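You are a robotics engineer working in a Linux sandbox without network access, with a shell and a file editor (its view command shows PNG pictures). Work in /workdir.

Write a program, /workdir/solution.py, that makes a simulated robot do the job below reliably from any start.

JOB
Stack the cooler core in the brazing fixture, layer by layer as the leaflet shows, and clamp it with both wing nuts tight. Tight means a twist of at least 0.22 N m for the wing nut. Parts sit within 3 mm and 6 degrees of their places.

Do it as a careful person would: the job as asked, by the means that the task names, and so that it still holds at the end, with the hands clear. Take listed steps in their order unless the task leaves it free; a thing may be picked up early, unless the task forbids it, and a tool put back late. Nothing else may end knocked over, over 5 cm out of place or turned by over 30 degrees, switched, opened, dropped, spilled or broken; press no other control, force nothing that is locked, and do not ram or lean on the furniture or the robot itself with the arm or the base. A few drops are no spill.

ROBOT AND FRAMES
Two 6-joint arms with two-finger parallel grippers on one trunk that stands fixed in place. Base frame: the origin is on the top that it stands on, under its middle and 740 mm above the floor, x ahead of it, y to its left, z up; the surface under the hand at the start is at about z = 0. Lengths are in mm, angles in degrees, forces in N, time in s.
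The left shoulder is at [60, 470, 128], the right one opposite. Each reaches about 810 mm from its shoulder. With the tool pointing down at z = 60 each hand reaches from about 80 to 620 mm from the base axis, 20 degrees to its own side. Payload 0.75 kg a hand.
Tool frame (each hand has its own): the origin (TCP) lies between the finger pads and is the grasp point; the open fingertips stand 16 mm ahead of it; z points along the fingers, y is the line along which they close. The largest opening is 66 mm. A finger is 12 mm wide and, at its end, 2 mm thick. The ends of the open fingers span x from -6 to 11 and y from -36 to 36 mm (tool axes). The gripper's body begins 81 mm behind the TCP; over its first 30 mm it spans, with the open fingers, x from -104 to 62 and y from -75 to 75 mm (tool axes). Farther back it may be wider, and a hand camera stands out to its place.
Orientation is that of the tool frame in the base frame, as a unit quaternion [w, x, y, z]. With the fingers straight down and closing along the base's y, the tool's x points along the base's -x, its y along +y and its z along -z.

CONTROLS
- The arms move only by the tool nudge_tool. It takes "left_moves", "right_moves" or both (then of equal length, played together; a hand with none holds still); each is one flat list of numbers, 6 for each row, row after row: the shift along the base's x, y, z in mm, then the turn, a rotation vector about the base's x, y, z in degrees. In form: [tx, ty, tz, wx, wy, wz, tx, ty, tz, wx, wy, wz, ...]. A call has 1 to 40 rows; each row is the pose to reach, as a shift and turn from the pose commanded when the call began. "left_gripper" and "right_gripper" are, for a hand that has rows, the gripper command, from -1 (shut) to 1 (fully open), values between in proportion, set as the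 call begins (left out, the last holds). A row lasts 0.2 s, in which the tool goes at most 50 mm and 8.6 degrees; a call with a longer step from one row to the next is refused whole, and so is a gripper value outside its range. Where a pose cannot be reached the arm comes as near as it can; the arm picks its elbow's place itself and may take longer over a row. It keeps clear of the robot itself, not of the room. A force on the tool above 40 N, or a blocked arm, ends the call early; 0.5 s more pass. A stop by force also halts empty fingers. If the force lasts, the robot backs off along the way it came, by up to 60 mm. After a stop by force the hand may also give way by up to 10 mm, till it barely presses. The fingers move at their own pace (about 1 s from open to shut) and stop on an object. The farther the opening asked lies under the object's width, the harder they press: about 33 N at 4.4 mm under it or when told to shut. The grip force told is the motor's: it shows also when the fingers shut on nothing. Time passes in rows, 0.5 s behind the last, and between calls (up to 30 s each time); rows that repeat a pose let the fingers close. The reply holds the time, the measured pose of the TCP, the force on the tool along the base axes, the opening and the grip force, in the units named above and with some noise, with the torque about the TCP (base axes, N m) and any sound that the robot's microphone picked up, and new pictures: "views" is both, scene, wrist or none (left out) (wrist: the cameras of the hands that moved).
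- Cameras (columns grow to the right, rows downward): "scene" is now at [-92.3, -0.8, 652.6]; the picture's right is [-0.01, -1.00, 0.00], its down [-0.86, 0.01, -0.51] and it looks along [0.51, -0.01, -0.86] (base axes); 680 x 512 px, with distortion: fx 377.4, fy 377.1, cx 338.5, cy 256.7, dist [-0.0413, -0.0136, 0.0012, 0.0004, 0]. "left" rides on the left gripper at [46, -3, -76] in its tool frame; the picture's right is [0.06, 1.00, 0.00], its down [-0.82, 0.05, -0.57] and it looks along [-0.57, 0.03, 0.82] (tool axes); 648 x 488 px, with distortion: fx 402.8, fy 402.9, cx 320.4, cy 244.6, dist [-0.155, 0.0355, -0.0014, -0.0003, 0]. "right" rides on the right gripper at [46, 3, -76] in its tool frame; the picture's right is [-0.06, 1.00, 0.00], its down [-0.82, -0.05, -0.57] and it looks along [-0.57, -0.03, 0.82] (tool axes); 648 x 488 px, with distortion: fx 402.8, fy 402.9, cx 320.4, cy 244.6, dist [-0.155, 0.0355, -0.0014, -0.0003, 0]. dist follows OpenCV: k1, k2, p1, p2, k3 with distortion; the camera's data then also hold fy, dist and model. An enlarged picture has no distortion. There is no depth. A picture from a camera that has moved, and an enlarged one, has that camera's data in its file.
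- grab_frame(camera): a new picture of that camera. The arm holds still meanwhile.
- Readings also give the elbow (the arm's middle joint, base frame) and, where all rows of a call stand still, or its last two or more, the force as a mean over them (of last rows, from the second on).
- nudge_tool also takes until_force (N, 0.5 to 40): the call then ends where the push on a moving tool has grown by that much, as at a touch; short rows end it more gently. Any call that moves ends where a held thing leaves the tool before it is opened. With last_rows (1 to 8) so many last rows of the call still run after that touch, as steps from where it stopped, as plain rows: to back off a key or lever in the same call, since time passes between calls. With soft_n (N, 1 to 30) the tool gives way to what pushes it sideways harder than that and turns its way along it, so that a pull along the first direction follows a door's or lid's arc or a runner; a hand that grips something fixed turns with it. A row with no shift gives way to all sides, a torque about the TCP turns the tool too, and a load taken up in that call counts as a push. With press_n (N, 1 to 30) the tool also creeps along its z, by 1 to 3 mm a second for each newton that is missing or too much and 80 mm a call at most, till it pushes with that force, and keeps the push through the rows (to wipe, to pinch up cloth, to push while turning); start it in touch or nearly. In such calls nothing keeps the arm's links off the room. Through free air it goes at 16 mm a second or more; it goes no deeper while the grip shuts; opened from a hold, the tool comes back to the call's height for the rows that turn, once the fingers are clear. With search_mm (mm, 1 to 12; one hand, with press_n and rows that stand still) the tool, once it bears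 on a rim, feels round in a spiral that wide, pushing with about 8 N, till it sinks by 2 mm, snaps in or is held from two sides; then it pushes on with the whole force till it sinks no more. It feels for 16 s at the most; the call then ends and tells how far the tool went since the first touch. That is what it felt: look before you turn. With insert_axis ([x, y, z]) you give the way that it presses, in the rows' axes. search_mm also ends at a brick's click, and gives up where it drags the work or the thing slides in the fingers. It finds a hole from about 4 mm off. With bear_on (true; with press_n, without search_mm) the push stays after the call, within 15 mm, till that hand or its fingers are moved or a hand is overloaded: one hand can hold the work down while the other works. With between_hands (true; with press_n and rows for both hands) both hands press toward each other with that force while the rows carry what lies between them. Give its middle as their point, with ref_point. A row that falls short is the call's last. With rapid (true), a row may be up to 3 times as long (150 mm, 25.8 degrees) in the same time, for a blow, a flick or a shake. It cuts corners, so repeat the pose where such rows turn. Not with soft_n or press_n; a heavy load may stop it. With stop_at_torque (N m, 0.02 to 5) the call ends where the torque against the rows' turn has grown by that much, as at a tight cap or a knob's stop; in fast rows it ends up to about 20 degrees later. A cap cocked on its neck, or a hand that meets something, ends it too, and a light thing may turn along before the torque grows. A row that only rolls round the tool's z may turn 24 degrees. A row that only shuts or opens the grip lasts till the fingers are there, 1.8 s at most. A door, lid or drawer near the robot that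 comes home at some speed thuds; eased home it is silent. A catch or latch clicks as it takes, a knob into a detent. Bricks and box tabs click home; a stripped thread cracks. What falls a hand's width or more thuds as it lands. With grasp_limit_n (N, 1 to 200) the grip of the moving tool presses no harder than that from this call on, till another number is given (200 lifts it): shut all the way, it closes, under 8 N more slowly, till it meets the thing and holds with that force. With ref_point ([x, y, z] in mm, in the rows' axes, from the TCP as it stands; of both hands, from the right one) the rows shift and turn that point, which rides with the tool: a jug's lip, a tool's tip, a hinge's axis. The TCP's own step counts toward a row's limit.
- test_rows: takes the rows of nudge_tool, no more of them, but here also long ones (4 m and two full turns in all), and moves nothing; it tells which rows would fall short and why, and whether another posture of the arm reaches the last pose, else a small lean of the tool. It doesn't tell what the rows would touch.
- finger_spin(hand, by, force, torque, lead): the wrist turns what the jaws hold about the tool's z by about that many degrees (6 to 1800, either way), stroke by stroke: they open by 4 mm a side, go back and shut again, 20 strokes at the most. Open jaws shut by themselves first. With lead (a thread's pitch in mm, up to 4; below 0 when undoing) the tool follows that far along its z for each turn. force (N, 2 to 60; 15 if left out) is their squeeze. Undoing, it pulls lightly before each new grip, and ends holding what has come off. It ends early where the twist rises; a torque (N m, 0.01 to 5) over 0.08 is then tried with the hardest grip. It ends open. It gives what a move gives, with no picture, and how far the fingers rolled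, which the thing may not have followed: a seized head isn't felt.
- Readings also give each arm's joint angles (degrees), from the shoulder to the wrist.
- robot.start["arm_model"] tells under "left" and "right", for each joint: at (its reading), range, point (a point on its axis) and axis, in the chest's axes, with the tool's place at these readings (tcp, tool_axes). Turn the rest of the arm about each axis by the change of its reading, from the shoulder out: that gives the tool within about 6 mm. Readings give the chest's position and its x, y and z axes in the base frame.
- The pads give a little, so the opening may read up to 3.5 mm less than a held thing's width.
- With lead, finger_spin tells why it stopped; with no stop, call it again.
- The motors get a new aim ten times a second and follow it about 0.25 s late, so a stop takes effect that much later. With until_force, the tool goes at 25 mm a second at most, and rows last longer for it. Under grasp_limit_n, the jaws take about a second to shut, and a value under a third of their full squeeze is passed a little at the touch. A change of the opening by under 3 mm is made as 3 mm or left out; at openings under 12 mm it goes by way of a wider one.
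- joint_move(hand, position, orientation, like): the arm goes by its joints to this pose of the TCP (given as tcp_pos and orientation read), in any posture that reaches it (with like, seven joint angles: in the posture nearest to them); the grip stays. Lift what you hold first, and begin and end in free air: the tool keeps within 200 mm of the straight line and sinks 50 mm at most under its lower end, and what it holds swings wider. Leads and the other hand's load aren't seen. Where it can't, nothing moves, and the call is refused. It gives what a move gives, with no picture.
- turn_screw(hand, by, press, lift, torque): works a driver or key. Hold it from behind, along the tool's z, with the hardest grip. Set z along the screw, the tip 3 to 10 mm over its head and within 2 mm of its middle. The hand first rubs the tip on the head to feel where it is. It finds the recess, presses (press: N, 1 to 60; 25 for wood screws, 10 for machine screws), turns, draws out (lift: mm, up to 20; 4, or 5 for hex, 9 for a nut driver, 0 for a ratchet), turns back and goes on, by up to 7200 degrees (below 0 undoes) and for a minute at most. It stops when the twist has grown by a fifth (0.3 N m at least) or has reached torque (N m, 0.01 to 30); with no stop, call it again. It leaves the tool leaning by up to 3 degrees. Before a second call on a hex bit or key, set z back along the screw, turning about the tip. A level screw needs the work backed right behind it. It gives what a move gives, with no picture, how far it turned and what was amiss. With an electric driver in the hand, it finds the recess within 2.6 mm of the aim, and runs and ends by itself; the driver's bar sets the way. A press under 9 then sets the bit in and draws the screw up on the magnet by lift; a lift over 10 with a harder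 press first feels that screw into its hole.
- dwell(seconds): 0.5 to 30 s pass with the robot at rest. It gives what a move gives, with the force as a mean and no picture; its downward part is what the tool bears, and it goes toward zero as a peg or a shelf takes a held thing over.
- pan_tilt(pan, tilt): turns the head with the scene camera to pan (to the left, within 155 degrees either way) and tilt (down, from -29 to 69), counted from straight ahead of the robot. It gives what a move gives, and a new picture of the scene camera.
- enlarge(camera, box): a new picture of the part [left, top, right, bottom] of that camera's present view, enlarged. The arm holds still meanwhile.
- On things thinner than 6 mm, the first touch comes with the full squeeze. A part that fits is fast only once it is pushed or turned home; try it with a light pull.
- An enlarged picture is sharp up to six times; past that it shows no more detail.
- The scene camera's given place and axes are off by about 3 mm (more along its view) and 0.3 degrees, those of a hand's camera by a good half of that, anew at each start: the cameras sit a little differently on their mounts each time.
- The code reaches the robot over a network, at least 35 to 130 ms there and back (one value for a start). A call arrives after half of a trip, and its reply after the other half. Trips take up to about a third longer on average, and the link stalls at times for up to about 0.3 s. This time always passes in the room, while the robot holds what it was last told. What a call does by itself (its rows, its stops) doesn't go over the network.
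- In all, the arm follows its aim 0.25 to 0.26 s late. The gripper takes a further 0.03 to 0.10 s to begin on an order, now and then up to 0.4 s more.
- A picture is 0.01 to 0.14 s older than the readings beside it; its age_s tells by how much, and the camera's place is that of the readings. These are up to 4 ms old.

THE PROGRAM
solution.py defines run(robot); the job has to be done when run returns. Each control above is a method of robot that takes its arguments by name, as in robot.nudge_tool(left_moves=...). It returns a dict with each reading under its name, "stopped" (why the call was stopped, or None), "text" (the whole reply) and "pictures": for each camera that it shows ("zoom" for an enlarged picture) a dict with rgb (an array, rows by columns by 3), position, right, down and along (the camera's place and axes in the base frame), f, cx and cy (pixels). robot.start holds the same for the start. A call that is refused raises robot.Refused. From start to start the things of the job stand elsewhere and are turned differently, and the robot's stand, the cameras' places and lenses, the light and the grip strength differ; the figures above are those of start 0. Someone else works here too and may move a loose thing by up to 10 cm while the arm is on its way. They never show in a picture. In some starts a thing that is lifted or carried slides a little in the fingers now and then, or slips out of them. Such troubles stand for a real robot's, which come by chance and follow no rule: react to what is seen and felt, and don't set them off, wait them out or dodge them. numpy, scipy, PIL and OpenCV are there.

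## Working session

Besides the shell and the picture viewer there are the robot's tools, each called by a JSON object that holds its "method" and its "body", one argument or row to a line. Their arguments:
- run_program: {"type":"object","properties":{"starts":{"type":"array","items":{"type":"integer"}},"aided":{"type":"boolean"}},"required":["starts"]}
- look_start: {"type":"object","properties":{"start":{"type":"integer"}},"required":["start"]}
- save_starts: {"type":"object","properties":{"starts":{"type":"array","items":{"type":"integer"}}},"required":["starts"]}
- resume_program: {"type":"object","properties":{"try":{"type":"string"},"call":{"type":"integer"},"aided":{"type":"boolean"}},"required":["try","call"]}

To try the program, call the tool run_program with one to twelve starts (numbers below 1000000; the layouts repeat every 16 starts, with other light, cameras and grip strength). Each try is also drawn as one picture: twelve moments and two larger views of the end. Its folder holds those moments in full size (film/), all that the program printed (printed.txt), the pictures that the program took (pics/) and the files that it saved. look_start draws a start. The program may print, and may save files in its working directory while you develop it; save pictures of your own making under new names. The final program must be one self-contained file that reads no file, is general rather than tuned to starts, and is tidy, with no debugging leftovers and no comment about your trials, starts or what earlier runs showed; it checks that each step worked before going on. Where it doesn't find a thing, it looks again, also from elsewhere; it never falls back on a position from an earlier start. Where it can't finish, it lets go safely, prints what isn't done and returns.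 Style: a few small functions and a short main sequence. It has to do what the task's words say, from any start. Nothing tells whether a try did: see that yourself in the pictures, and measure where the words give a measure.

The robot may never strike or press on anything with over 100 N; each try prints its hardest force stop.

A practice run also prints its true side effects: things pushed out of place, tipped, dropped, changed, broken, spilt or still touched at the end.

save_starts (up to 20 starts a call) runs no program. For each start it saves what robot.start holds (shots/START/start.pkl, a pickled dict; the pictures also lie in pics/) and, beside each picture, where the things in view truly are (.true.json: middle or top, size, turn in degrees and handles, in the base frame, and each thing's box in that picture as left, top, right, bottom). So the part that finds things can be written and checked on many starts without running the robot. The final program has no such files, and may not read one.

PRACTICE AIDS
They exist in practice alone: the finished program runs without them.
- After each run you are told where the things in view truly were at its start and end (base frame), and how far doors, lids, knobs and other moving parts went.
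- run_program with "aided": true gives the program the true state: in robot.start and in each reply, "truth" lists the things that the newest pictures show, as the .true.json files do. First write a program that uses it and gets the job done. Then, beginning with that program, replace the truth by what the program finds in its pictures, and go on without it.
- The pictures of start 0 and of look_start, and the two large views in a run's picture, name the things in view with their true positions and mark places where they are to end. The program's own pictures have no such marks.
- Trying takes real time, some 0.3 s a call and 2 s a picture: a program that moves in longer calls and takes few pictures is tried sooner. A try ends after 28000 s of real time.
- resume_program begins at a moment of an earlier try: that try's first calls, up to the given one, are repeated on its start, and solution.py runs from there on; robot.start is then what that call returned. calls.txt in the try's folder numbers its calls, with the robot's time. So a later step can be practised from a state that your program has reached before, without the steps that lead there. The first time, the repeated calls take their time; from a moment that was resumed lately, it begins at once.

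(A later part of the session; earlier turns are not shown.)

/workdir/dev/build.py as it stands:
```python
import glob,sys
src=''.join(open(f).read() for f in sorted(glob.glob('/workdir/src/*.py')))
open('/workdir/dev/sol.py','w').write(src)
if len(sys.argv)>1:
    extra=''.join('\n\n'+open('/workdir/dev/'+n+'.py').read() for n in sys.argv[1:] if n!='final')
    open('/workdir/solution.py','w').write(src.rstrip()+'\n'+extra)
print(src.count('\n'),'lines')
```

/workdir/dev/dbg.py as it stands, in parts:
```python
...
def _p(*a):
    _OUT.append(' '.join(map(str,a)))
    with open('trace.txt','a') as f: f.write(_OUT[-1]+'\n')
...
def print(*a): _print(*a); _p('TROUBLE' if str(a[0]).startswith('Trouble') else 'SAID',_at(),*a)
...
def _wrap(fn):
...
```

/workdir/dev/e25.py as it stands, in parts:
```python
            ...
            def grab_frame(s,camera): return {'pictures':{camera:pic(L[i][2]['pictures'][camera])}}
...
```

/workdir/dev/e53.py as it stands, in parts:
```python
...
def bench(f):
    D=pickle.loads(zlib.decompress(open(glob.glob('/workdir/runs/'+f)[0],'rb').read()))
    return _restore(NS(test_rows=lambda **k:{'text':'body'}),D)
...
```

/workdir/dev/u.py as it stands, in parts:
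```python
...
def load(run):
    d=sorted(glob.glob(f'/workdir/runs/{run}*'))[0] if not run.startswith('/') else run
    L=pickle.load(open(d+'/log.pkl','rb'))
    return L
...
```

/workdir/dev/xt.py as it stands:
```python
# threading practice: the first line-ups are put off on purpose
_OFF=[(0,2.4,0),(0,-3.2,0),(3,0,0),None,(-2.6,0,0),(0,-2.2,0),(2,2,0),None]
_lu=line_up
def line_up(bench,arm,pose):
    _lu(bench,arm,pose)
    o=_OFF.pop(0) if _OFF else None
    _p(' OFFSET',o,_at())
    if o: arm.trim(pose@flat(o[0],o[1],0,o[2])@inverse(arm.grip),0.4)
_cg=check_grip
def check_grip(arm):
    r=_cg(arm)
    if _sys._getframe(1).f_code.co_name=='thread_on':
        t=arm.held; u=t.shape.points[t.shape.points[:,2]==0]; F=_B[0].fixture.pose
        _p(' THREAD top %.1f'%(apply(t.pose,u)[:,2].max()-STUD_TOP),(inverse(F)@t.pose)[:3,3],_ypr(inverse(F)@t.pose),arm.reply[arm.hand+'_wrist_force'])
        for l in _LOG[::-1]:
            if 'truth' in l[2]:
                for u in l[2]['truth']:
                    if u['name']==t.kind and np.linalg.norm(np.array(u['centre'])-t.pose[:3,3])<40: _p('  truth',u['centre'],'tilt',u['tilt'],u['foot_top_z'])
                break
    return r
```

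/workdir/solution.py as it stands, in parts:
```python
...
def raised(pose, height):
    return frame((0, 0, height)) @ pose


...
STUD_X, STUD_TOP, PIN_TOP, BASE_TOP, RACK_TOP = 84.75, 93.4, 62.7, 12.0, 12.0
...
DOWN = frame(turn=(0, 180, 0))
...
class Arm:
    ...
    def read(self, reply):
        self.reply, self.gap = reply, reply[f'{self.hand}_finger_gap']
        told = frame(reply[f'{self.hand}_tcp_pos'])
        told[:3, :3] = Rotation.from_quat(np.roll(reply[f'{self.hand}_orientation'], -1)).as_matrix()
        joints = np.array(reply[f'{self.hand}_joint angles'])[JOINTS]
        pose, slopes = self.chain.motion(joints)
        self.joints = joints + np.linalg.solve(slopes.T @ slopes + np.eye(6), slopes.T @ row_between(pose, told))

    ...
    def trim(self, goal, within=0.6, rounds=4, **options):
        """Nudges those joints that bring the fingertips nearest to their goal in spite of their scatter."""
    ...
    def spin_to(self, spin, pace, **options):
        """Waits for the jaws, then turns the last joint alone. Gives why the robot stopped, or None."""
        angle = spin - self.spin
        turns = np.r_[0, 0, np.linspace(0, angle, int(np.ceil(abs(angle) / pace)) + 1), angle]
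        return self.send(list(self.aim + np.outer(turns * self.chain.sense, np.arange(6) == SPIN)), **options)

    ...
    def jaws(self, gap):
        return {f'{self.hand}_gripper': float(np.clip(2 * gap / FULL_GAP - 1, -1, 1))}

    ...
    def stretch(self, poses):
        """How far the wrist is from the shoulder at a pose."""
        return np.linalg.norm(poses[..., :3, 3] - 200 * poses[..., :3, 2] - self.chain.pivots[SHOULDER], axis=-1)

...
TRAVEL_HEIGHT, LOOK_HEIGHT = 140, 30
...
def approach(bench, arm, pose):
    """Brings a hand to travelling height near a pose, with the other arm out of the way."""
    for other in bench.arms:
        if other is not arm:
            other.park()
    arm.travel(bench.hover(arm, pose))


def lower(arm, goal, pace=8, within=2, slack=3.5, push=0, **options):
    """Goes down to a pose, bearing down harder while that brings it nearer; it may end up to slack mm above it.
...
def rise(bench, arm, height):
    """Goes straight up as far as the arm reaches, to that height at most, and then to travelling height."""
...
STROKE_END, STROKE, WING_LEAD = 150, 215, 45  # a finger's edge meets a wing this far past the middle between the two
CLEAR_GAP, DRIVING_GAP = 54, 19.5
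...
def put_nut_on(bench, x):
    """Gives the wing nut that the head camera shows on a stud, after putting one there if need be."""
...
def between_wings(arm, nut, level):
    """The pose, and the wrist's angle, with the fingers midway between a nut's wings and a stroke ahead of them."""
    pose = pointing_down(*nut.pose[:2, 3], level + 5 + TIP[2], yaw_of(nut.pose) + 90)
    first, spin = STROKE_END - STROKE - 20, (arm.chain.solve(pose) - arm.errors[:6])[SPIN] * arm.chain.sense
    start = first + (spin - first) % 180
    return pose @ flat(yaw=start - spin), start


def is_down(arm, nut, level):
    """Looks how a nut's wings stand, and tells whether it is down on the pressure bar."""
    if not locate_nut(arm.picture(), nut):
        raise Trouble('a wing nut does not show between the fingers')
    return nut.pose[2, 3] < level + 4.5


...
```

```bash
cd /workdir/dev; cat > xq.py <<'EOF'
# after the job: how much twist each nut takes before it truly turns on
_job0=job
def _probe(bench,x,level):
    nut=put_nut_on(bench,x)
    arm=min(bench.arms,key=lambda arm:arm.stretch(nut.pose@DOWN))
    pose,_=between_wings(arm,nut,level)
    approach(bench,arm,raised(pose,LOOK_HEIGHT))
    lower(arm,raised(pose,LOOK_HEIGHT),25,6,**arm.jaws(CLEAR_GAP)); lower(arm,pose)
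    is_down(arm,nut,level)
    pose,start=between_wings(arm,nut,level)
    arm.spin_to(start,22,**arm.jaws(CLEAR_GAP)); arm.trim(pose,1.6,push=0)
    arm.spin_to(arm.spin+25,20,**arm.jaws(DRIVING_GAP))
    limit=0.55+0.1*(int(abs(bench.robot.start['left_tcp_pos'][0])*10)%5); out=[]; y0=None
    for k in range(34):
        if arm.spin>STROKE_END+10: break
        arm.spin_to(arm.spin+4,20.1,**arm.jaws(DRIVING_GAP)); tz=arm.reply[arm.hand+'_torque'][2]
        if tz<0.07 and y0 is not None and not out: continue
        T=bench.robot.grab_frame(camera=arm.hand)['truth']
        n=[u for u in T if u['name']=='wing nut' and np.linalg.norm(np.array(u['centre'])[:2]-nut.pose[:2,3])<20]
        if not n: out.append('?(%.2f)'%tz); continue
        y=n[0]['yaw']; first_=y0 is None; y0=y if y0 is None else y0
        if not first_: out.append('%d(%.2f)'%((y0-y+180)%360-180,tz))
        if tz>limit: break
    _p('PROBE',arm.hand,'limit %.2f'%limit,' '.join(out))
    arm.spin_to(arm.spin-WING_LEAD,20,**arm.jaws(CLEAR_GAP)); rise(bench,arm,STUD_TOP+40)
def job():
    S=list(_job0()); yield from S
    level=S[-1][3]
    yield 'probe',_probe,STUD_X,level
    yield 'probe',_probe,-STUD_X,level
run=_wrap(run)
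EOF
python3 build.py dbg xq; python3 -c "
import ast;ast.parse(open('/workdir/solution.py').read())"; grep -n "'truth'" dbg.py xt.py | head -3; python3 - <<'EOF'
import pickle
L=pickle.load(open('/workdir/runs/064_start301/log.pkl','rb'))
print([(l[0],'truth' in l[2]) for l in L if l[0]=='grab_frame'][:3])
EOF
```

```text
2018 lines
xt.py:16:            if 'truth' in l[2]:
xt.py:17:                for u in l[2]['truth']:
[('grab_frame', True), ('grab_frame', True), ('grab_frame', True)]
```

{"method": "run_program", "body": {
  "starts": [324,325,326,327,328,329,330,331,332,333],
  "aided": true
}}

```text
start 324: the program ran to its end; ended at 1118 s after 590 calls; force stops 0; side effects: none; picture: runs/066_start324/film.png
truly, at the start (base frame, mm): thick side plate middle [395.0, -172.0, 15.0], turned -94.0 degrees; short bar middle [371.0, -355.0, 5.0], turned -47.0 degrees; short bar middle [320.0, -293.0, 5.0], turned -81.0 degrees; wide fin middle [224.0, 379.0, 5.0], turned -101.0 degrees; thin parting sheet middle [311.0, -165.0, 13.0], turned -94.0 degrees; long bar middle [607.0, 332.0, 5.0], turned -151.0 degrees; long bar middle [410.0, 204.0, 5.0], turned -2.0 degrees; narrow fin middle [406.0, 346.0, 5.0], turned 91.0 degrees; thin parting sheet middle [226.0, -159.0, 13.0], turned -94.0 degrees; short bar middle [477.0, 335.0, 5.0], turned 47.0 degrees; short bar middle [119.0, -6.0, 5.0], turned -58.0 degrees; wide fin middle [152.0, 233.0, 5.0], turned -177.0 degrees; thick side plate middle [141.0, -152.0, 15.0], turned -94.0 degrees; graphite block middle [390.0, 79.0, 5.0], turned -111.0 degrees; pressure bar middle [490.0, 39.0, 5.0], turned -87.0 degrees; wing nut middle [460.0, -324.0, 10.0], turned -68.0 degrees
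truly, at the end (base frame, mm): thick side plate middle [395.0, -172.0, 15.0], turned -94.0 degrees; short bar middle [371.0, -355.0, 5.0], turned -47.0 degrees; wide fin middle [224.0, 379.0, 5.0], turned -101.0 degrees; thin parting sheet middle [311.0, -165.0, 13.0], turned -94.0 degrees; long bar middle [623.0, 381.0, 5.0], turned -150.0 degrees; long bar middle [283.0, 70.0, 33.0], turned -90.0 degrees; narrow fin middle [261.0, 69.0, 33.0], turned -90.0 degrees; thin parting sheet middle [260.0, 70.0, 28.0], turned 90.0 degrees; short bar middle [119.0, -6.0, 5.0], turned -58.0 degrees; wide fin middle [261.0, 69.0, 22.0], turned 90.0 degrees; thick side plate middle [260.0, 69.0, 15.0], turned 90.0 degrees; graphite block middle [390.0, 79.0, 5.0], turned -111.0 degrees; pressure bar middle [490.0, 39.0, 5.0], turned -87.0 degrees; wing nut middle [460.0, -324.0, 10.0], turned -68.0 degrees; wing nut middle [554.0, -278.0, 10.0], turned -95.0 degrees; short threaded boss middle [245.0, 540.0, 12.0], turned 0.0 degrees
Trouble: the long bar is not where it was.
Trouble: the long bar is not where it was.
Trouble: the long bar is not where it was.
Trouble: the long bar is not where it was.
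Trouble: the long bar is not where it was.
Trouble: the long bar is not where it was.
Trouble: the long bar is not where it was.
Trouble: the long bar is not where it was.
Trouble: the long bar is not where it was.
Giving up. Not done: lay a long bar in layer 4; seat the narrow fin; lay a thin sheet in layer 5; lay a short bar in layer 6; lay a wide fin in layer 6; lay a short bar in layer 6; lay a thick plate in layer 7; lay a graphite block in layer 8; lay a pressure bar in layer 9; put the right wing nut on; put the left wing nut on; run the right wing nut down; tighten the left wing nut; tighten the right wing nut; check the left wing nut again; probe; probe.
calls 591 real 1196 s

start 325: the program ran to its end; ended at 2122 s after 1092 calls; force stops 0; side effects: none; picture: runs/066_start325/film.png
truly, at the start (base frame, mm): thick side plate middle [564.0, -285.0, 15.0], turned -95.0 degrees; short bar middle [321.0, -383.0, 5.0], turned 76.0 degrees; short bar middle [79.0, -344.0, 5.0], turned -161.0 degrees; wide fin middle [311.0, 142.0, 5.0], turned -170.0 degrees; thin parting sheet middle [479.0, -278.0, 13.0], turned -95.0 degrees; long bar middle [572.0, 230.0, 5.0], turned -116.0 degrees; long bar middle [455.0, 229.0, 5.0], turned -106.0 degrees; narrow fin middle [380.0, 284.0, 5.0], turned -78.0 degrees; thin parting sheet middle [395.0, -270.0, 13.0], turned -95.0 degrees; short bar middle [106.0, 118.0, 5.0], turned 52.0 degrees; short bar middle [156.0, -85.0, 5.0], turned 54.0 degrees; wide fin middle [133.0, 301.0, 5.0], turned 18.0 degrees; thick side plate middle [310.0, -263.0, 15.0], turned -95.0 degrees; graphite block middle [389.0, -29.0, 5.0], turned -85.0 degrees; pressure bar middle [507.0, -60.0, 5.0],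 turned -97.0 degrees; wing nut middle [224.0, -350.0, 10.0], turned -117.0 degrees
truly, at the end (base frame, mm): thick side plate middle [260.0, -30.0, 52.0], turned -90.0 degrees; short bar middle [261.0, 46.0, 45.0], turned 90.0 degrees; wide fin middle [261.0, -31.0, 22.0], turned 90.0 degrees; thin parting sheet middle [260.0, -30.0, 39.0], turned 90.0 degrees; long bar middle [239.0, -29.0, 33.0], turned 90.0 degrees; narrow fin middle [262.0, -29.0, 33.0], turned 90.0 degrees; thin parting sheet middle [260.0, -30.0, 28.0], turned 90.0 degrees; short bar middle [261.0, 45.0, 22.0], turned -91.0 degrees; wide fin middle [261.0, -31.0, 45.0], turned 90.0 degrees; thick side plate middle [260.0, -31.0, 14.0], turned 89.0 degrees; graphite block middle [260.0, -30.0, 60.0], turned 90.0 degrees; pressure bar middle [260.0, -30.0, 70.0], turned -90.0 degrees; wing nut middle [261.0, 55.0, 84.0], turned 164.0 degrees; wing nut middle [260.0, -115.0, 84.0], turned 163.0 degrees; foot plate middle [245.0, 522.0, 8.0], turned -90.0 degrees; short threaded boss middle [245.0, 440.0, 12.0], turned 0.0 degrees
Trouble: the right arm does not reach [248.  48. 123.].
The core is stacked and both wing nuts are tight.
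calls 1093 real 2703 s

start 326: the program ran to its end; ended at 2306 s after 1620 calls; force stops 0; side effects: none; picture: runs/066_start326/film.png
truly, at the start (base frame, mm): thick side plate middle [510.0, -206.0, 15.0], turned -92.0 degrees; short bar middle [523.0, 34.0, 5.0], turned -99.0 degrees; short bar middle [458.0, 39.0, 5.0], turned -176.0 degrees; wide fin middle [310.0, 337.0, 5.0], turned -78.0 degrees; thin parting sheet middle [425.0, -203.0, 13.0], turned -92.0 degrees; long bar middle [460.0, 278.0, 5.0], turned -87.0 degrees; long bar middle [550.0, 178.0, 5.0], turned 85.0 degrees; narrow fin middle [397.0, 341.0, 5.0], turned -87.0 degrees; thin parting sheet middle [340.0, -200.0, 13.0], turned -92.0 degrees; short bar middle [163.0, 253.0, 5.0], turned 60.0 degrees; short bar middle [169.0, 68.0, 5.0], turned 9.0 degrees; wide fin middle [205.0, 420.0, 5.0], turned 72.0 degrees; thick side plate middle [255.0, -197.0, 15.0], turned -92.0 degrees; graphite block middle [417.0, 121.0, 5.0], turned 2.0 degrees; pressure bar middle [604.0, 197.0, 5.0], turned 92.0 degrees; wing nut middle [248.0, -330.0, 10.0], turned -178.0 degrees
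truly, at the end (base frame, mm): thick side plate middle [261.0, 69.0, 52.0], turned 90.0 degrees; short bar middle [261.0, 146.0, 45.0], turned -90.0 degrees; wide fin middle [261.0, 69.0, 22.0], turned 90.0 degrees; thin parting sheet middle [260.0, 71.0, 39.0], turned 90.0 degrees; long bar middle [283.0, 70.0, 33.0], turned 90.0 degrees; long bar middle [238.0, 71.0, 33.0], turned -90.0 degrees; thin parting sheet middle [260.0, 70.0, 28.0], turned 90.0 degrees; short bar middle [261.0, 145.0, 22.0], turned 89.0 degrees; wide fin middle [260.0, 69.0, 45.0], turned -90.0 degrees; thick side plate middle [261.0, 70.0, 14.0], turned 90.0 degrees; graphite block middle [261.0, 70.0, 60.0], turned -90.0 degrees; pressure bar middle [261.0, 69.0, 70.0], turned -90.0 degrees; wing nut middle [260.0, -15.0, 84.0], turned -21.0 degrees; wing nut middle [261.0, 155.0, 84.0], turned 41.0 degrees; short threaded boss middle [245.0, 540.0, 12.0], turned 0.0 degrees; star knob middle [320.0, 540.0, 14.0], turned 0.0 degrees
Trouble: the short bar is not where it was.
The core is stacked and both wing nuts are tight.
calls 1621 real 3169 s

start 327: the program ran to its end; ended at 2217 s after 1095 calls; force stops 0; side effects: none; picture: runs/066_start327/film.png
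truly, at the start (base frame, mm): thick side plate middle [436.0, -130.0, 15.0], turned -83.0 degrees; short bar middle [284.0, -291.0, 5.0], turned 142.0 degrees; short bar middle [323.0, -364.0, 5.0], turned -121.0 degrees; wide fin middle [322.0, 294.0, 5.0], turned -98.0 degrees; thin parting sheet middle [352.0, -139.0, 13.0], turned -83.0 degrees; long bar middle [529.0, 326.0, 5.0], turned 120.0 degrees; long bar middle [446.0, 318.0, 5.0], turned 92.0 degrees; narrow fin middle [400.0, 296.0, 5.0], turned -88.0 degrees; thin parting sheet middle [268.0, -149.0, 13.0], turned -83.0 degrees; short bar middle [429.0, -2.0, 5.0], turned 88.0 degrees; short bar middle [547.0, 211.0, 5.0], turned 2.0 degrees; wide fin middle [160.0, 264.0, 5.0], turned -3.0 degrees; thick side plate middle [183.0, -159.0, 15.0], turned -83.0 degrees; graphite block middle [377.0, 108.0, 5.0], turned -103.0 degrees; pressure bar middle [487.0, 91.0, 5.0], turned -89.0 degrees; wing nut middle [559.0, -355.0, 10.0], turned 47.0 degrees
truly, at the end (base frame, mm): thick side plate middle [261.0, 71.0, 52.0], turned 90.0 degrees; wide fin middle [260.0, 69.0, 45.0], turned 90.0 degrees; thin parting sheet middle [261.0, 71.0, 28.0], turned 90.0 degrees; long bar middle [240.0, 70.0, 33.0], turned -90.0 degrees; narrow fin middle [261.0, 70.0, 33.0], turned -90.0 degrees; thin parting sheet middle [260.0, 70.0, 39.0], turned 90.0 degrees; short bar middle [261.0, 145.0, 45.0], turned 90.0 degrees; short bar middle [261.0, 145.0, 22.0], turned -90.0 degrees; wide fin middle [260.0, 69.0, 22.0], turned -90.0 degrees; thick side plate middle [260.0, 71.0, 14.0], turned 90.0 degrees; graphite block middle [260.0, 71.0, 60.0], turned 90.0 degrees; pressure bar middle [260.0, 71.0, 70.0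], turned 90.0 degrees; wing nut middle [260.0, -15.0, 85.0], turned -121.0 degrees; wing nut middle [260.0, 155.0, 84.0], turned -21.0 degrees; short threaded boss middle [245.0, 540.0, 12.0], turned 0.0 degrees; star knob middle [320.0, 540.0, 14.0], turned 0.0 degrees
Trouble: the narrow fin is not where it was.
Trouble: the wing nut does not show between the fingers.
The core is stacked and both wing nuts are tight.
calls 1096 real 2976 s

start 328: the program ran to its end; ended at 2065 s after 1024 calls; force stops 0; side effects: none; picture: runs/066_start328/film.png
truly, at the start (base frame, mm): thick side plate middle [487.0, -229.0, 15.0], turned -92.0 degrees; short bar middle [482.0, -388.0, 5.0], turned -148.0 degrees; short bar middle [434.0, -110.0, 5.0], turned 81.0 degrees; wide fin middle [315.0, 281.0, 5.0], turned -73.0 degrees; thin parting sheet middle [402.0, -226.0, 13.0], turned -92.0 degrees; long bar middle [556.0, 219.0, 5.0], turned 117.0 degrees; long bar middle [457.0, 337.0, 5.0], turned 82.0 degrees; narrow fin middle [407.0, 281.0, 5.0], turned -91.0 degrees; thin parting sheet middle [317.0, -224.0, 13.0], turned -92.0 degrees; short bar middle [441.0, 161.0, 5.0], turned -134.0 degrees; short bar middle [272.0, 179.0, 5.0], turned -108.0 degrees; wide fin middle [184.0, 280.0, 5.0], turned 83.0 degrees; thick side plate middle [232.0, -221.0, 15.0], turned -92.0 degrees; graphite block middle [380.0, 39.0, 5.0], turned -104.0 degrees; pressure bar middle [549.0, -18.0, 5.0], turned -122.0 degrees; wing nut middle [224.0, -364.0, 10.0], turned -129.0 degrees
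truly, at the end (base frame, mm): thick side plate middle [260.0, 21.0, 52.0], turned 90.0 degrees; wide fin middle [261.0, 20.0, 45.0], turned 90.0 degrees; thin parting sheet middle [260.0, 20.0, 39.0], turned 90.0 degrees; long bar middle [238.0, 21.0, 33.0], turned -90.0 degrees; narrow fin middle [262.0, 20.0, 33.0], turned 90.0 degrees; thin parting sheet middle [260.0, 21.0, 28.0], turned 90.0 degrees; short bar middle [261.0, 94.0, 45.0], turned 90.0 degrees; short bar middle [259.0, 94.0, 22.0], turned -90.0 degrees; wide fin middle [261.0, 19.0, 22.0], turned -90.0 degrees; thick side plate middle [260.0, 20.0, 14.0], turned 90.0 degrees; graphite block middle [260.0, 21.0, 60.0], turned 90.0 degrees; pressure bar middle [261.0, 21.0, 70.0], turned -90.0 degrees; wing nut middle [260.0, 105.0, 85.0], turned -6.0 degrees; wing nut middle [260.0, -64.0, 85.0], turned 174.0 degrees; short threaded boss middle [245.0, 490.0, 12.0], turned 0.0 degrees; foot plate middle [245.0, 572.0, 8.0], turned -90.0 degrees
Trouble: the long bar slipped out of the left hand.
The core is stacked and both wing nuts are tight.
calls 1025 real 2768 s

start 329: the program ran to its end; ended at 2338 s after 1145 calls; force stops 0; side effects: none; picture: runs/066_start329/film.png
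truly, at the start (base frame, mm): thick side plate middle [502.0, -165.0, 15.0], turned -90.0 degrees; short bar middle [370.0, -323.0, 5.0], turned -151.0 degrees; short bar middle [112.0, -254.0, 5.0], turned 74.0 degrees; wide fin middle [294.0, 353.0, 5.0], turned -100.0 degrees; thin parting sheet middle [417.0, -165.0, 13.0], turned -90.0 degrees; long bar middle [531.0, 308.0, 5.0], turned 85.0 degrees; long bar middle [411.0, 198.0, 5.0], turned 179.0 degrees; narrow fin middle [407.0, 337.0, 5.0], turned -80.0 degrees; thin parting sheet middle [332.0, -165.0, 13.0], turned -90.0 degrees; short bar middle [396.0, -53.0, 5.0], turned 151.0 degrees; short bar middle [141.0, 202.0, 5.0], turned -82.0 degrees; wide fin middle [66.0, 301.0, 5.0], turned -68.0 degrees; thick side plate middle [247.0, -165.0, 15.0], turned -90.0 degrees; graphite block middle [406.0, 91.0, 5.0], turned -98.0 degrees; pressure bar middle [540.0, 60.0, 5.0], turned 72.0 degrees; wing nut middle [305.0, -392.0, 10.0], turned -2.0 degrees
truly, at the end (base frame, mm): thick side plate middle [200.0, 92.0, 14.0], turned 46.0 degrees; short bar middle [253.0, 145.0, 44.0], turned 46.0 degrees; short bar middle [148.0, 38.0, 44.0], turned 46.0 degrees; wide fin middle [200.0, 91.0, 21.0], turned 46.0 degrees; thin parting sheet middle [200.0, 92.0, 39.0], turned 46.0 degrees; long bar middle [216.0, 76.0, 33.0], turned 46.0 degrees; long bar middle [185.0, 107.0, 33.0], turned 45.0 degrees; narrow fin middle [201.0, 91.0, 33.0], turned 46.0 degrees; thin parting sheet middle [201.0, 92.0, 27.0], turned 45.0 degrees; short bar middle [252.0, 145.0, 21.0], turned 46.0 degrees; wide fin middle [200.0, 91.0, 44.0], turned -134.0 degrees; thick side plate middle [201.0, 93.0, 52.0], turned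 46.0 degrees; graphite block middle [201.0, 91.0, 59.0], turned 46.0 degrees; pressure bar middle [200.0, 92.0, 69.0], turned 46.0 degrees; wing nut middle [141.0, 31.0, 84.0], turned -2.0 degrees; wing nut middle [260.0, 152.0, 84.0], turned -172.0 degrees
Trouble: the long bar slipped out of the left hand.
Trouble: the thin sheet slipped out of the right hand.
Trouble: the short bar is not where it was.
The core is stacked and both wing nuts are tight.
calls 1146 real 3080 s

start 330: the program ran to its end; ended at 2123 s after 1089 calls; force stops 0; side effects: none; picture: runs/066_start330/film.png
truly, at the start (base frame, mm): thick side plate middle [391.0, -152.0, 15.0], turned -92.0 degrees; short bar middle [155.0, -358.0, 5.0], turned 15.0 degrees; short bar middle [399.0, -284.0, 5.0], turned -165.0 degrees; wide fin middle [316.0, 278.0, 5.0], turned -104.0 degrees; thin parting sheet middle [306.0, -149.0, 13.0], turned -92.0 degrees; long bar middle [541.0, 395.0, 5.0], turned -69.0 degrees; long bar middle [457.0, 334.0, 5.0], turned -99.0 degrees; narrow fin middle [400.0, 299.0, 5.0], turned -87.0 degrees; thin parting sheet middle [221.0, -145.0, 13.0], turned -92.0 degrees; short bar middle [122.0, 61.0, 5.0], turned -168.0 degrees; short bar middle [335.0, 51.0, 5.0], turned 172.0 degrees; wide fin middle [116.0, 239.0, 5.0], turned 90.0 degrees; thick side plate middle [136.0, -142.0, 15.0], turned -92.0 degrees; graphite block middle [468.0, 72.0, 5.0], turned -98.0 degrees; pressure bar middle [573.0, 118.0, 5.0], turned -107.0 degrees; wing nut middle [474.0, -243.0, 10.0], turned 26.0 degrees
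truly, at the end (base frame, mm): thick side plate middle [261.0, 69.0, 52.0], turned 89.0 degrees; short bar middle [263.0, 144.0, 45.0], turned -91.0 degrees; wide fin middle [261.0, 68.0, 22.0], turned -91.0 degrees; thin parting sheet middle [261.0, 70.0, 39.0], turned 89.0 degrees; long bar middle [239.0, 69.0, 33.0], turned 89.0 degrees; long bar middle [284.0, 69.0, 33.0], turned 89.0 degrees; thin parting sheet middle [261.0, 70.0, 28.0], turned 89.0 degrees; short bar middle [262.0, 143.0, 22.0], turned -90.0 degrees; wide fin middle [261.0, 68.0, 45.0], turned 90.0 degrees; thick side plate middle [261.0, 70.0, 14.0], turned 89.0 degrees; graphite block middle [262.0, 69.0, 60.0], turned 89.0 degrees; pressure bar middle [261.0, 70.0, 70.0], turned -91.0 degrees; wing nut middle [262.0, 154.0, 84.0], turned -142.0 degrees; wing nut middle [260.0, -15.0, 84.0], turned 163.0 degrees; short threaded boss middle [245.0, 540.0, 12.0], turned 0.0 degrees; star knob middle [320.0, 540.0, 14.0], turned 0.0 degrees
Trouble: the wide fin is not where it was.
The core is stacked and both wing nuts are tight.
calls 1090 real 2842 s

start 331: the program ran to its end; ended at 2138 s after 1070 calls; force stops 0; side effects: none; picture: runs/066_start331/film.png
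truly, at the start (base frame, mm): thick side plate middle [354.0, -220.0, 15.0], turned -86.0 degrees; short bar middle [359.0, -371.0, 5.0], turned 180.0 degrees; short bar middle [559.0, -326.0, 5.0], turned -86.0 degrees; wide fin middle [285.0, 252.0, 5.0], turned -87.0 degrees; thin parting sheet middle [269.0, -225.0, 13.0], turned -86.0 degrees; long bar middle [562.0, 333.0, 5.0], turned 157.0 degrees; long bar middle [538.0, 132.0, 5.0], turned 113.0 degrees; narrow fin middle [374.0, 231.0, 5.0], turned -94.0 degrees; thin parting sheet middle [184.0, -231.0, 13.0], turned -86.0 degrees; short bar middle [200.0, 191.0, 5.0], turned 147.0 degrees; short bar middle [300.0, -7.0, 5.0], turned 144.0 degrees; wide fin middle [56.0, 289.0, 5.0], turned 174.0 degrees; thick side plate middle [99.0, -237.0, 15.0], turned -86.0 degrees; graphite block middle [373.0, 20.0, 5.0], turned -90.0 degrees; pressure bar middle [444.0, 94.0, 5.0], turned -83.0 degrees; wing nut middle [193.0, -382.0, 10.0], turned 163.0 degrees
truly, at the end (base frame, mm): thick side plate middle [211.0, 20.0, 52.0], turned 90.0 degrees; short bar middle [210.0, 96.0, 45.0], turned 90.0 degrees; wide fin middle [211.0, 19.0, 22.0], turned 90.0 degrees; thin parting sheet middle [210.0, 21.0, 39.0], turned 90.0 degrees; long bar middle [233.0, 21.0, 33.0], turned 90.0 degrees; long bar middle [188.0, 20.0, 33.0], turned -90.0 degrees; thin parting sheet middle [210.0, 21.0, 28.0], turned 90.0 degrees; short bar middle [210.0, 95.0, 22.0], turned 90.0 degrees; wide fin middle [211.0, 19.0, 45.0], turned 90.0 degrees; thick side plate middle [209.0, 20.0, 14.0], turned 90.0 degrees; graphite block middle [209.0, 20.0, 60.0], turned 90.0 degrees; pressure bar middle [210.0, 20.0, 70.0], turned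 90.0 degrees; wing nut middle [210.0, 105.0, 84.0], turned 45.0 degrees; wing nut middle [210.0, -64.0, 84.0], turned -15.0 degrees; star knob middle [270.0, 490.0, 14.0], turned 0.0 degrees; short threaded boss middle [195.0, 490.0, 12.0], turned 0.0 degrees
The core is stacked and both wing nuts are tight.
calls 1071 real 2697 s

start 332: the program ran to its end; ended at 2329 s after 1125 calls; force stops 0; side effects: none; picture: runs/066_start332/film.png
truly, at the start (base frame, mm): thick side plate middle [491.0, -172.0, 15.0], turned -91.0 degrees; short bar middle [175.0, -158.0, 5.0], turned -7.0 degrees; short bar middle [126.0, 37.0, 5.0], turned 29.0 degrees; wide fin middle [318.0, 317.0, 5.0], turned 86.0 degrees; thin parting sheet middle [406.0, -170.0, 13.0], turned -91.0 degrees; long bar middle [509.0, 402.0, 5.0], turned 130.0 degrees; long bar middle [450.0, 218.0, 5.0], turned -85.0 degrees; narrow fin middle [397.0, 250.0, 5.0], turned -89.0 degrees; thin parting sheet middle [321.0, -168.0, 13.0], turned -91.0 degrees; short bar middle [570.0, 261.0, 5.0], turned -158.0 degrees; short bar middle [538.0, 133.0, 5.0], turned -120.0 degrees; wide fin middle [135.0, 275.0, 5.0], turned 80.0 degrees; thick side plate middle [236.0, -165.0, 15.0], turned -91.0 degrees; graphite block middle [463.0, 28.0, 5.0], turned 89.0 degrees; pressure bar middle [586.0, -17.0, 5.0], turned 102.0 degrees; wing nut middle [320.0, -303.0, 10.0], turned 37.0 degrees
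truly, at the end (base frame, mm): thick side plate middle [260.0, 70.0, 52.0], turned 90.0 degrees; wide fin middle [261.0, 69.0, 45.0], turned -90.0 degrees; thin parting sheet middle [261.0, 70.0, 39.0], turned 90.0 degrees; long bar middle [240.0, 70.0, 33.0], turned -90.0 degrees; narrow fin middle [262.0, 70.0, 33.0], turned 90.0 degrees; thin parting sheet middle [261.0, 71.0, 28.0], turned 90.0 degrees; short bar middle [260.0, 145.0, 22.0], turned 90.0 degrees; short bar middle [261.0, 144.0, 45.0], turned 90.0 degrees; wide fin middle [261.0, 69.0, 22.0], turned -90.0 degrees; thick side plate middle [261.0, 69.0, 14.0], turned 90.0 degrees; graphite block middle [261.0, 69.0, 60.0], turned -90.0 degrees; pressure bar middle [260.0, 70.0, 70.0], turned -90.0 degrees; wing nut middle [260.0, 155.0, 85.0], turned 177.0 degrees; wing nut middle [260.0, -15.0, 85.0], turned -6.0 degrees; short threaded boss middle [245.0, 540.0, 12.0], turned 0.0 degrees; star knob middle [320.0, 540.0, 14.0], turned 0.0 degrees
Trouble: the short bar is not where it was.
Trouble: the left hand met something 6 mm too early.
Trouble: the graphite block slipped out of the left hand.
Trouble: the pressure bar slipped out of the left hand.
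The core is stacked and both wing nuts are tight.
calls 1126 real 2920 s

start 333: the program ran to its end; ended at 935 s after 370 calls; force stops 0; side effects: none; picture: runs/066_start333/film.png
truly, at the start (base frame, mm): thick side plate middle [491.0, -207.0, 15.0], turned -84.0 degrees; short bar middle [556.0, -165.0, 5.0], turned -180.0 degrees; short bar middle [47.0, -151.0, 5.0], turned 20.0 degrees; wide fin middle [351.0, 287.0, 5.0], turned -80.0 degrees; thin parting sheet middle [406.0, -217.0, 13.0], turned -84.0 degrees; long bar middle [501.0, -38.0, 5.0], turned 42.0 degrees; long bar middle [163.0, 214.0, 5.0], turned 0.0 degrees; narrow fin middle [458.0, 313.0, 5.0], turned 89.0 degrees; thin parting sheet middle [322.0, -226.0, 13.0], turned -84.0 degrees; short bar middle [183.0, 115.0, 5.0], turned 9.0 degrees; short bar middle [220.0, 261.0, 5.0], turned 103.0 degrees; wide fin middle [150.0, 351.0, 5.0], turned 4.0 degrees; thick side plate middle [237.0, -236.0, 15.0], turned -84.0 degrees; graphite block middle [375.0, -15.0, 5.0], turned -85.0 degrees; pressure bar middle [434.0, 174.0, 5.0], turned 177.0 degrees; wing nut middle [374.0, -386.0, 10.0], turned -146.0 degrees
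truly, at the end (base frame, mm): thick side plate middle [491.0, -207.0, 15.0], turned -84.0 degrees; short bar middle [556.0, -165.0, 5.0], turned -180.0 degrees; short bar middle [47.0, -151.0, 5.0], turned 20.0 degrees; wide fin middle [297.0, 83.0, 43.0], turned 115.0 degrees; thin parting sheet middle [406.0, -217.0, 13.0], turned -84.0 degrees; long bar middle [501.0, -38.0, 5.0], turned 42.0 degrees; long bar middle [163.0, 214.0, 5.0], turned 0.0 degrees; narrow fin middle [458.0, 313.0, 5.0], turned 89.0 degrees; thin parting sheet middle [322.0, -226.0, 13.0], turned -84.0 degrees; short bar middle [260.0, -6.0, 22.0], turned 90.0 degrees; short bar middle [220.0, 261.0, 5.0], turned 103.0 degrees; wide fin middle [150.0, 351.0, 5.0], turned 4.0 degrees; thick side plate middle [261.0, 70.0, 15.0], turned 90.0 degrees; graphite block middle [375.0, -15.0, 5.0], turned -85.0 degrees; pressure bar middle [434.0, 174.0, 5.0], turned 177.0 degrees; wing nut middle [374.0, -386.0, 10.0], turned -146.0 degrees
Trouble: the wide fin slipped out of the left hand.
Trouble: no arm could bring the wide fin to its place.
Trouble: no arm could bring the wide fin to its place.
Trouble: no arm could bring the wide fin to its place.
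Trouble: the jaws closed to 18 mm on the wide fin.
Trouble: no arm could bring the wide fin to its place.
Trouble: no arm could bring the wide fin to its place.
Trouble: no arm could bring the wide fin to its place.
Trouble: no arm could bring the wide fin to its place.
Giving up. Not done: lay a wide fin in layer 2; lay a short bar in layer 2; lay a thin sheet in layer 3; lay a long bar in layer 4; lay a narrow fin in layer 4; lay a long bar in layer 4; seat the narrow fin; lay a thin sheet in layer 5; lay a short bar in layer 6; lay a wide fin in layer 6; lay a short bar in layer 6; lay a thick plate in layer 7; lay a graphite block in layer 8; lay a pressure bar in layer 9; put the right wing nut on; put the left wing nut on; run the right wing nut down; tighten the left wing nut; tighten the right wing nut; check the left wing nut again; probe; probe.
calls 371 real 1928 s
```

```bash
cd /workdir/runs; for d in 066_start*; do echo $d $(awk '/== tighten/{if(m!="")printf "%s ",m; m=0} /spin.*Tz/{if($4>m)m=$4} END{print m}' $d/trace.txt); grep -h PROBE $d/trace.txt | cut -c1-260; done; echo; awk '/== long bar/{c++} c>=2' 066_start324/trace.txt | head -42 | cut -c1-150
```

```text
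066_start324
066_start325 0.27 0.38 0.36 0.17
PROBE right limit 0.85 0(0.14) 0(0.12) 1(0.43) 5(0.43) 8(0.49) 12(0.55) 16(0.63) 19(0.65) 23(0.73) 26(0.81) 30(0.84) 33(0.93)
PROBE left limit 0.85 0(0.20) 2(0.44) 5(0.46) 9(0.51) 12(0.54) 16(0.63) 20(0.72) 23(0.72) 27(0.77) 31(0.85) 34(0.90)
066_start326 0.26 0.35 0.15 0.41
PROBE right limit 0.95 0(0.20) 1(0.47) 4(0.50) 8(0.58) 12(0.63) 15(0.72) 19(0.75) 22(0.78) 26(0.85) 29(0.92) 33(1.03)
PROBE left limit 0.95 0(0.12) 0(0.16) 0(0.41) 3(0.55) 7(0.60) 10(0.68) 14(0.72) 18(0.76) 20(0.89) 24(0.90) 28(0.98)
066_start327 0.32 0.45 0.40 0.15
PROBE right limit 0.95 4(0.16) 5(0.54) 8(0.61) 12(0.62) 15(0.74) 19(0.77) 22(0.84) 26(0.92) 30(1.02)
PROBE left limit 0.95 4(0.34) 5(0.50) 7(0.51) 11(0.61) 15(0.60) 18(0.62) 21(0.69) 25(0.81) 28(0.89) 32(0.93) 36(1.04)
066_start328 0.27 0.20 0.49 0.19
PROBE right limit 0.75 0(0.10) 0(0.15) 1(0.44) 4(0.47) 8(0.56) 12(0.66) 15(0.70) 18(0.80)
PROBE left limit 0.75 0(0.15) 0(0.22) 0(0.33) 4(0.44) 7(0.50) 11(0.56) 14(0.64) 18(0.65) 22(0.77)
066_start329 0.20 0.35 0.38 0.42
PROBE right limit 0.75 0(0.08) 0(0.22) 2(0.37) 6(0.41) 10(0.40) 13(0.40) 17(0.41) 21(0.42) 25(0.46) 28(0.51) 32(0.49) 36(0.46) 40(0.51) 44(0.52) 47(0.65) 47(1.16)
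PROBE left limit 0.75 ?(0.05) ?(0.03) ?(0.04) ?(0.01) ?(0.04) ?(0.27) ?(0.26) ?(0.39) ?(0.42) ?(0.45) ?(0.48) ?(0.45) ?(0.47) ?(0.83) ?(1.47) ?(1.01) ?(1.52) ?(1.04) ?(0.95) ?(1.50) ?(0.99) ?(0.93) ?(1.62) ?(0.92) ?(1.46) ?(0.93)
066_start330 0.21 0.37 0.53 0.09
PROBE right limit 0.95 0(0.09) 0(0.09) 0(0.20) 2(0.45) 4(0.56) 8(0.64) 11(0.66) 15(0.71) 18(0.78) 21(0.85) 25(0.89) 29(1.01)
PROBE left limit 0.95 0(0.09) 3(0.04) 3(0.27) 5(0.49) 9(0.55) 13(0.61) 16(0.63) 20(0.68) 23(0.78) 27(0.74) 30(0.83) 34(0.89) 37(1.07)
066_start331 0.26 0.36 0.38 0.10
PROBE right limit 0.85 0(0.08) 0(0.06) 5(0.05) 5(0.31) 8(0.51) 12(0.66) 15(0.64) 19(0.71) 22(0.76) 26(0.84) 30(0.92)
PROBE left limit 0.85 0(0.25) 2(0.44) 5(0.50) 9(0.49) 12(0.56) 16(0.64) 20(0.69) 23(0.73) 27(0.81) 30(0.87)
066_start332 0.28 0.40 0.04 0.52
PROBE right limit 0.65 0(0.32) 3(0.38) 7(0.45) 11(0.55) 14(0.56) 18(0.61) 21(0.63) 24(0.69)
PROBE left limit 0.65 0(0.08) 0(0.18) 0(0.43) 4(0.55) 7(0.60) 11(0.66)
066_start333

== long bar @335 t634
  lower z54 [0.  1.3 0.1 0.1 0.2 0.2] @338
  lower z34 [-0.1  1.  -0.5  0.1 -0.1 -0.2] @339
  lower z34 [-0.2  1.1  0.1 -0.   0.2  0.1] @340
  lower z34 [-2.7 -1.   1.1 -0.2  0.2 -0. ] @341
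  lower z36 [ 1.1 -0.9 -0.5 -0.1 -0.1 -0.1] @342
 take left long bar [618.5 338.4   0. ] yaw -150 hold [0.  0.  4.5] lean 0 cost 0.0  to [243.3  71.2  32.3] @345 t662
  fit 78 @348 take_bearings q 0.78/127 s 0.73 x [ 0.8  0.2 -0.1 -0.   0.   0. ]
  lower z34 [ 0.1 -1.8  0.5  0.1  0.  -0.2] @349
  fit 79 @350 look_at/hand long bar q 0.24/156 s 0.01 x [  0.4 -24.4   0.4   0.    0.    0.8]
TROUBLE @350 t671 Trouble: the long bar is not where it was.
survey @364 t688 missing []
== long bar @364 t688
  lower z54 [ 1.9  1.1 -0.1 -0.1 -0.  -0. ] @367
  lower z34 [-0.4  0.7  0.2 -0.1  0.1 -0.2] @368
  lower z34 [-1.4  2.8 -0.6  0.2  0.2 -0.3] @369
  lower z34 [-3.5  2.2 -0.1  0.4  0.6 -0.2] @370
  lower z36 [-0.8  0.8  0.6 -0.3 -0.  -0.2] @371
 take left long bar [616.1 376.7   0. ] yaw 30 hold [0.  0.  4.5] lean 0 cost 0.0  to [243.3  71.2  32.3] @374 t717
  fit 80 @377 take_bearings q 1.00/59 s 0.25 x [-0.1 -0.   0.   0.  -0.  -0. ]
  lower z34 [ 0.2  0.8 -6.2 -0.1  0.6 -0.2] @378
  fit 81 @379 look_at/hand long bar q 0.96/112 s 0.05 x [ 0.2 -0.8  0.4  0.  -0.  -0.1]
TROUBLE @379 t728 Trouble: the long bar is not where it was.
survey @393 t740 missing []
== long bar @393 t740
  lower z54 [-0.3 -1.3  0.8 -0.1  0.   0. ] @396
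  lower z34 [ 0.7 -0.2  1.9 -0.3 -0.1  0.1] @397
  lower z34 [-0.6  0.2  1.3 -0.1  0.   0.1] @398
  lower z34 [-2.9  0.6  1.4  0.1  0.3  0. ] @399
  lower z36 [ 0.3  0.3 -1.4 -0.1 -0.  -0.1] @400
 take left long bar [616.1 376.7   0. ] yaw 30 hold [-10.    0.    4.5] lean 0 cost 0.7  to [243.3  71.2  32.3] @403 t770
  fit 82 @406 take_bearings q 1.00/61 s 0.20 x [ 0. -0.  0.  0.  0.  0.]
  lower z34 [ 0.2 -1.5  1.  -0.1 -0.1 -0.1] @407
  fit 83 @408 look_at/hand long bar q 0.96/111 s 0.00 x [-0.  -0.9  0.3  0.  -0.  -0.1]
TROUBLE @408 t781 Trouble: the long bar is not where it was.
survey @422 t794 missing []
== long bar @422 t794
  lower z54 [0.9 0.1 0.5 0.  0.  0.1] @425
  lower z34 [ 1.3  0.3  1.9  0.1 -0.1 -0. ] @426
  lower z34 [ 2.6  0.1  1.7 -0.1 -0.2 -0.1] @427
  lower z34 [-2.5  1.3  1.8  0.3  0.4  0. ] @428
  lower z36 [ 1.1 -0.7 -1.5  0.1 -0.2 -0.2] @429
```

```bash
cd /workdir/runs; awk '/== wide fin/{c++} c>=1' 066_start333/trace.txt | head -60 | cut -c1-150; grep -B6 TROUBLE 066_start325/trace.txt | cut -c1-150
```

```text
== wide fin @143 t286
 take left wide fin [353.5 284.5   0. ] yaw 99 hold [0.  0.  1.5] lean 0 cost 0.0  to [262.   72.8  20.8] @171 t286
  fit 48 @174 take_bearings q 0.77/63 s 0.76 x [-0.2 -0.1 -0.   0.  -0.  -0. ]
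  lower z32 [ 0.1  1.   0.2  0.  -0.1  0. ] @175
  fin 49 @176 look_at/hand wide fin True [1.5 0.4 0.  0.  0.  1. ]
  top 10.0
  lower z2 [ 0.1  0.7  0.4  0.  -0.1 -0.1] @178
  trim z2 [ 0.1  0.7  0.   0.  -0.1 -0.1] @178
 took gap 53.5 force 9.7 @179 t305
  @184 nudge_tool stopped: stopped in row 13 (left hand): the held thing left the tool; the commanded pose is now the measured one stopped in row 13 (
TROUBLE @184 t320 Trouble: the wide fin slipped out of the left hand.
  hunt wide fin [313.9  84.9  21.9] ypr [-64.1   0.    0. ] @192 t331
  hunt wide fin [299.5  85.8  41.9] ypr [120.3  -6.9 -74.5] @199 t351
  fit 50 @199 track_down q 0.76/511 s 0.67 x [-0.4 -0.5  0.1 -1.1  0.4  0.5]
  tracked wide fin [299.5  85.8  41.9] ypr [120.3  -6.9 -74.5] @199 t351
survey @210 t374 missing []
== wide fin @210 t374
 drag wide fin [303.6  88.4  40.5] @210 t374
 dragged [303.6  88.4  40.5] @210 t374
TROUBLE @210 t374 Trouble: no arm could bring the wide fin to its place.
  hunt wide fin [312.6  88.8  21.8] ypr [-64.1   0.    0. ] @212 t374
  hunt wide fin [299.3  85.7  42.1] ypr [120.1  -6.5 -74.3] @219 t424
  fit 51 @219 track_down q 0.73/509 s 0.69 x [-0.3 -0.4 -0.  -1.2  0.   0.2]
  tracked wide fin [299.3  85.7  42.1] ypr [120.1  -6.5 -74.3] @219 t424
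survey @230 t448 missing []
== wide fin @230 t448
 drag wide fin [303.4  88.2  40.7] @230 t448
 dragged [303.4  88.2  40.7] @230 t448
TROUBLE @230 t448 Trouble: no arm could bring the wide fin to its place.
  hunt wide fin [313.9  85.1  21.9] ypr [-64.2   0.    0. ] @232 t448
  hunt wide fin [299.4  85.3  42.3] ypr [-60.    5.5  74.7] @239 t498
  fit 52 @239 track_down q 0.76/509 s 0.64 x [ 0.   0.3 -0.3  0.9  0.2 -0.7]
  tracked wide fin [299.4  85.3  42.3] ypr [-60.    5.5  74.7] @239 t498
survey @250 t522 missing []
== wide fin @250 t522
 drag wide fin [303.5  87.9  41. ] @250 t522
 dragged [303.5  87.9  41. ] @250 t522
TROUBLE @250 t522 Trouble: no arm could bring the wide fin to its place.
  hunt wide fin [314.7  89.2  18.6] ypr [-63.9   0.    0. ] @252 t522
  hunt wide fin [299.6  84.9  42.3] ypr [-59.8   7.   73.9] @259 t573
  fit 53 @259 track_down q 0.77/510 s 0.67 x [-0.4  0.3 -0.4  1.7 -0.3  0.6]
  tracked wide fin [299.6  84.9  42.3] ypr [-59.8   7.   73.9] @259 t573
survey @270 t597 missing []
== wide fin @270 t597
 take left wide fin [303.6  87.5  41. ] yaw -60 hold [-40.    0.    5.2] lean 12 cost 85.0  to [352.7 283.9   0. ] @270 t597
  fit 54 @273 take_bearings q 0.82/507 s 0.66 x [ 0.3  0.7  0.4 -0.1  0.3 -0.1]
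  lower z77 [-0.4 -0.9 -0.  -0.2  0.  -0.1] @274
  fit 55 @275 look_at/hand wide fin q 0.81/206 s 0.73 x [3.3 0.  0.6 0.4 1.9 0.1]
  top 50.7
  lower z47 [-0.4 -1.2  2.6 -0.4 -0.2 -0.2] @279
  trim z50 [-0.4 -0.9  0.5 -0.2 -0.2 -0.2] @282
TROUBLE @283 t656 Trouble: the jaws closed to 18 mm on the wide fin.
  hunt wide fin [295.5  81.2  46.5] ypr [-71.8  -4.2  76. ] @292 t671
  hunt wide fin [297.8  81.8  43.2] ypr [-65.6   4.6  76.3] @299 t691
  fit 56 @299 track_down q 0.70/513 s 0.67 x [-0.6 -0.6 -0.1  0.3  0.6 -0.6]
  tracked wide fin [297.8  81.8  43.2] ypr [-65.6   4.6  76.3] @299 t691
survey @310 t715 missing []
== wide fin @310 t715
 drag wide fin [302.2  83.9  42. ] @310 t715
 dragged [302.2  83.9  42. ] @310 t715
  trim z103 [-0.1  0.6 -2.8  0.2 -0.1 -0. ] @768
  fit 148 @769 check_grip/hand wing nut q 0.97/106 s 0.96 x [ 0.  -0.   0.1  0.1 -0.3  0. ]
  fit 149 @769 check_aim/hand fixture q 0.97/47 s 0.95 x [ 1.  -0.3 -0.4  0.  -0.   0. ]
  trim z102 [-0.1 -1.3 -0.8 -0.8  0.1  0.1] @773
  fit 150 @775 check_grip/hand wing nut q 0.96/106 s 0.94 x [-0.1 -0.8  1.4 -5.   1.7  0.4]
  fit 151 @780 check_grip/hand wing nut q 0.94/106 s 0.92 x [-0.2 -0.1  0.2 -0.6  0.7 -0.1]
TROUBLE @780 t1429 Trouble: the right arm does not reach [248.  48. 123.].
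```

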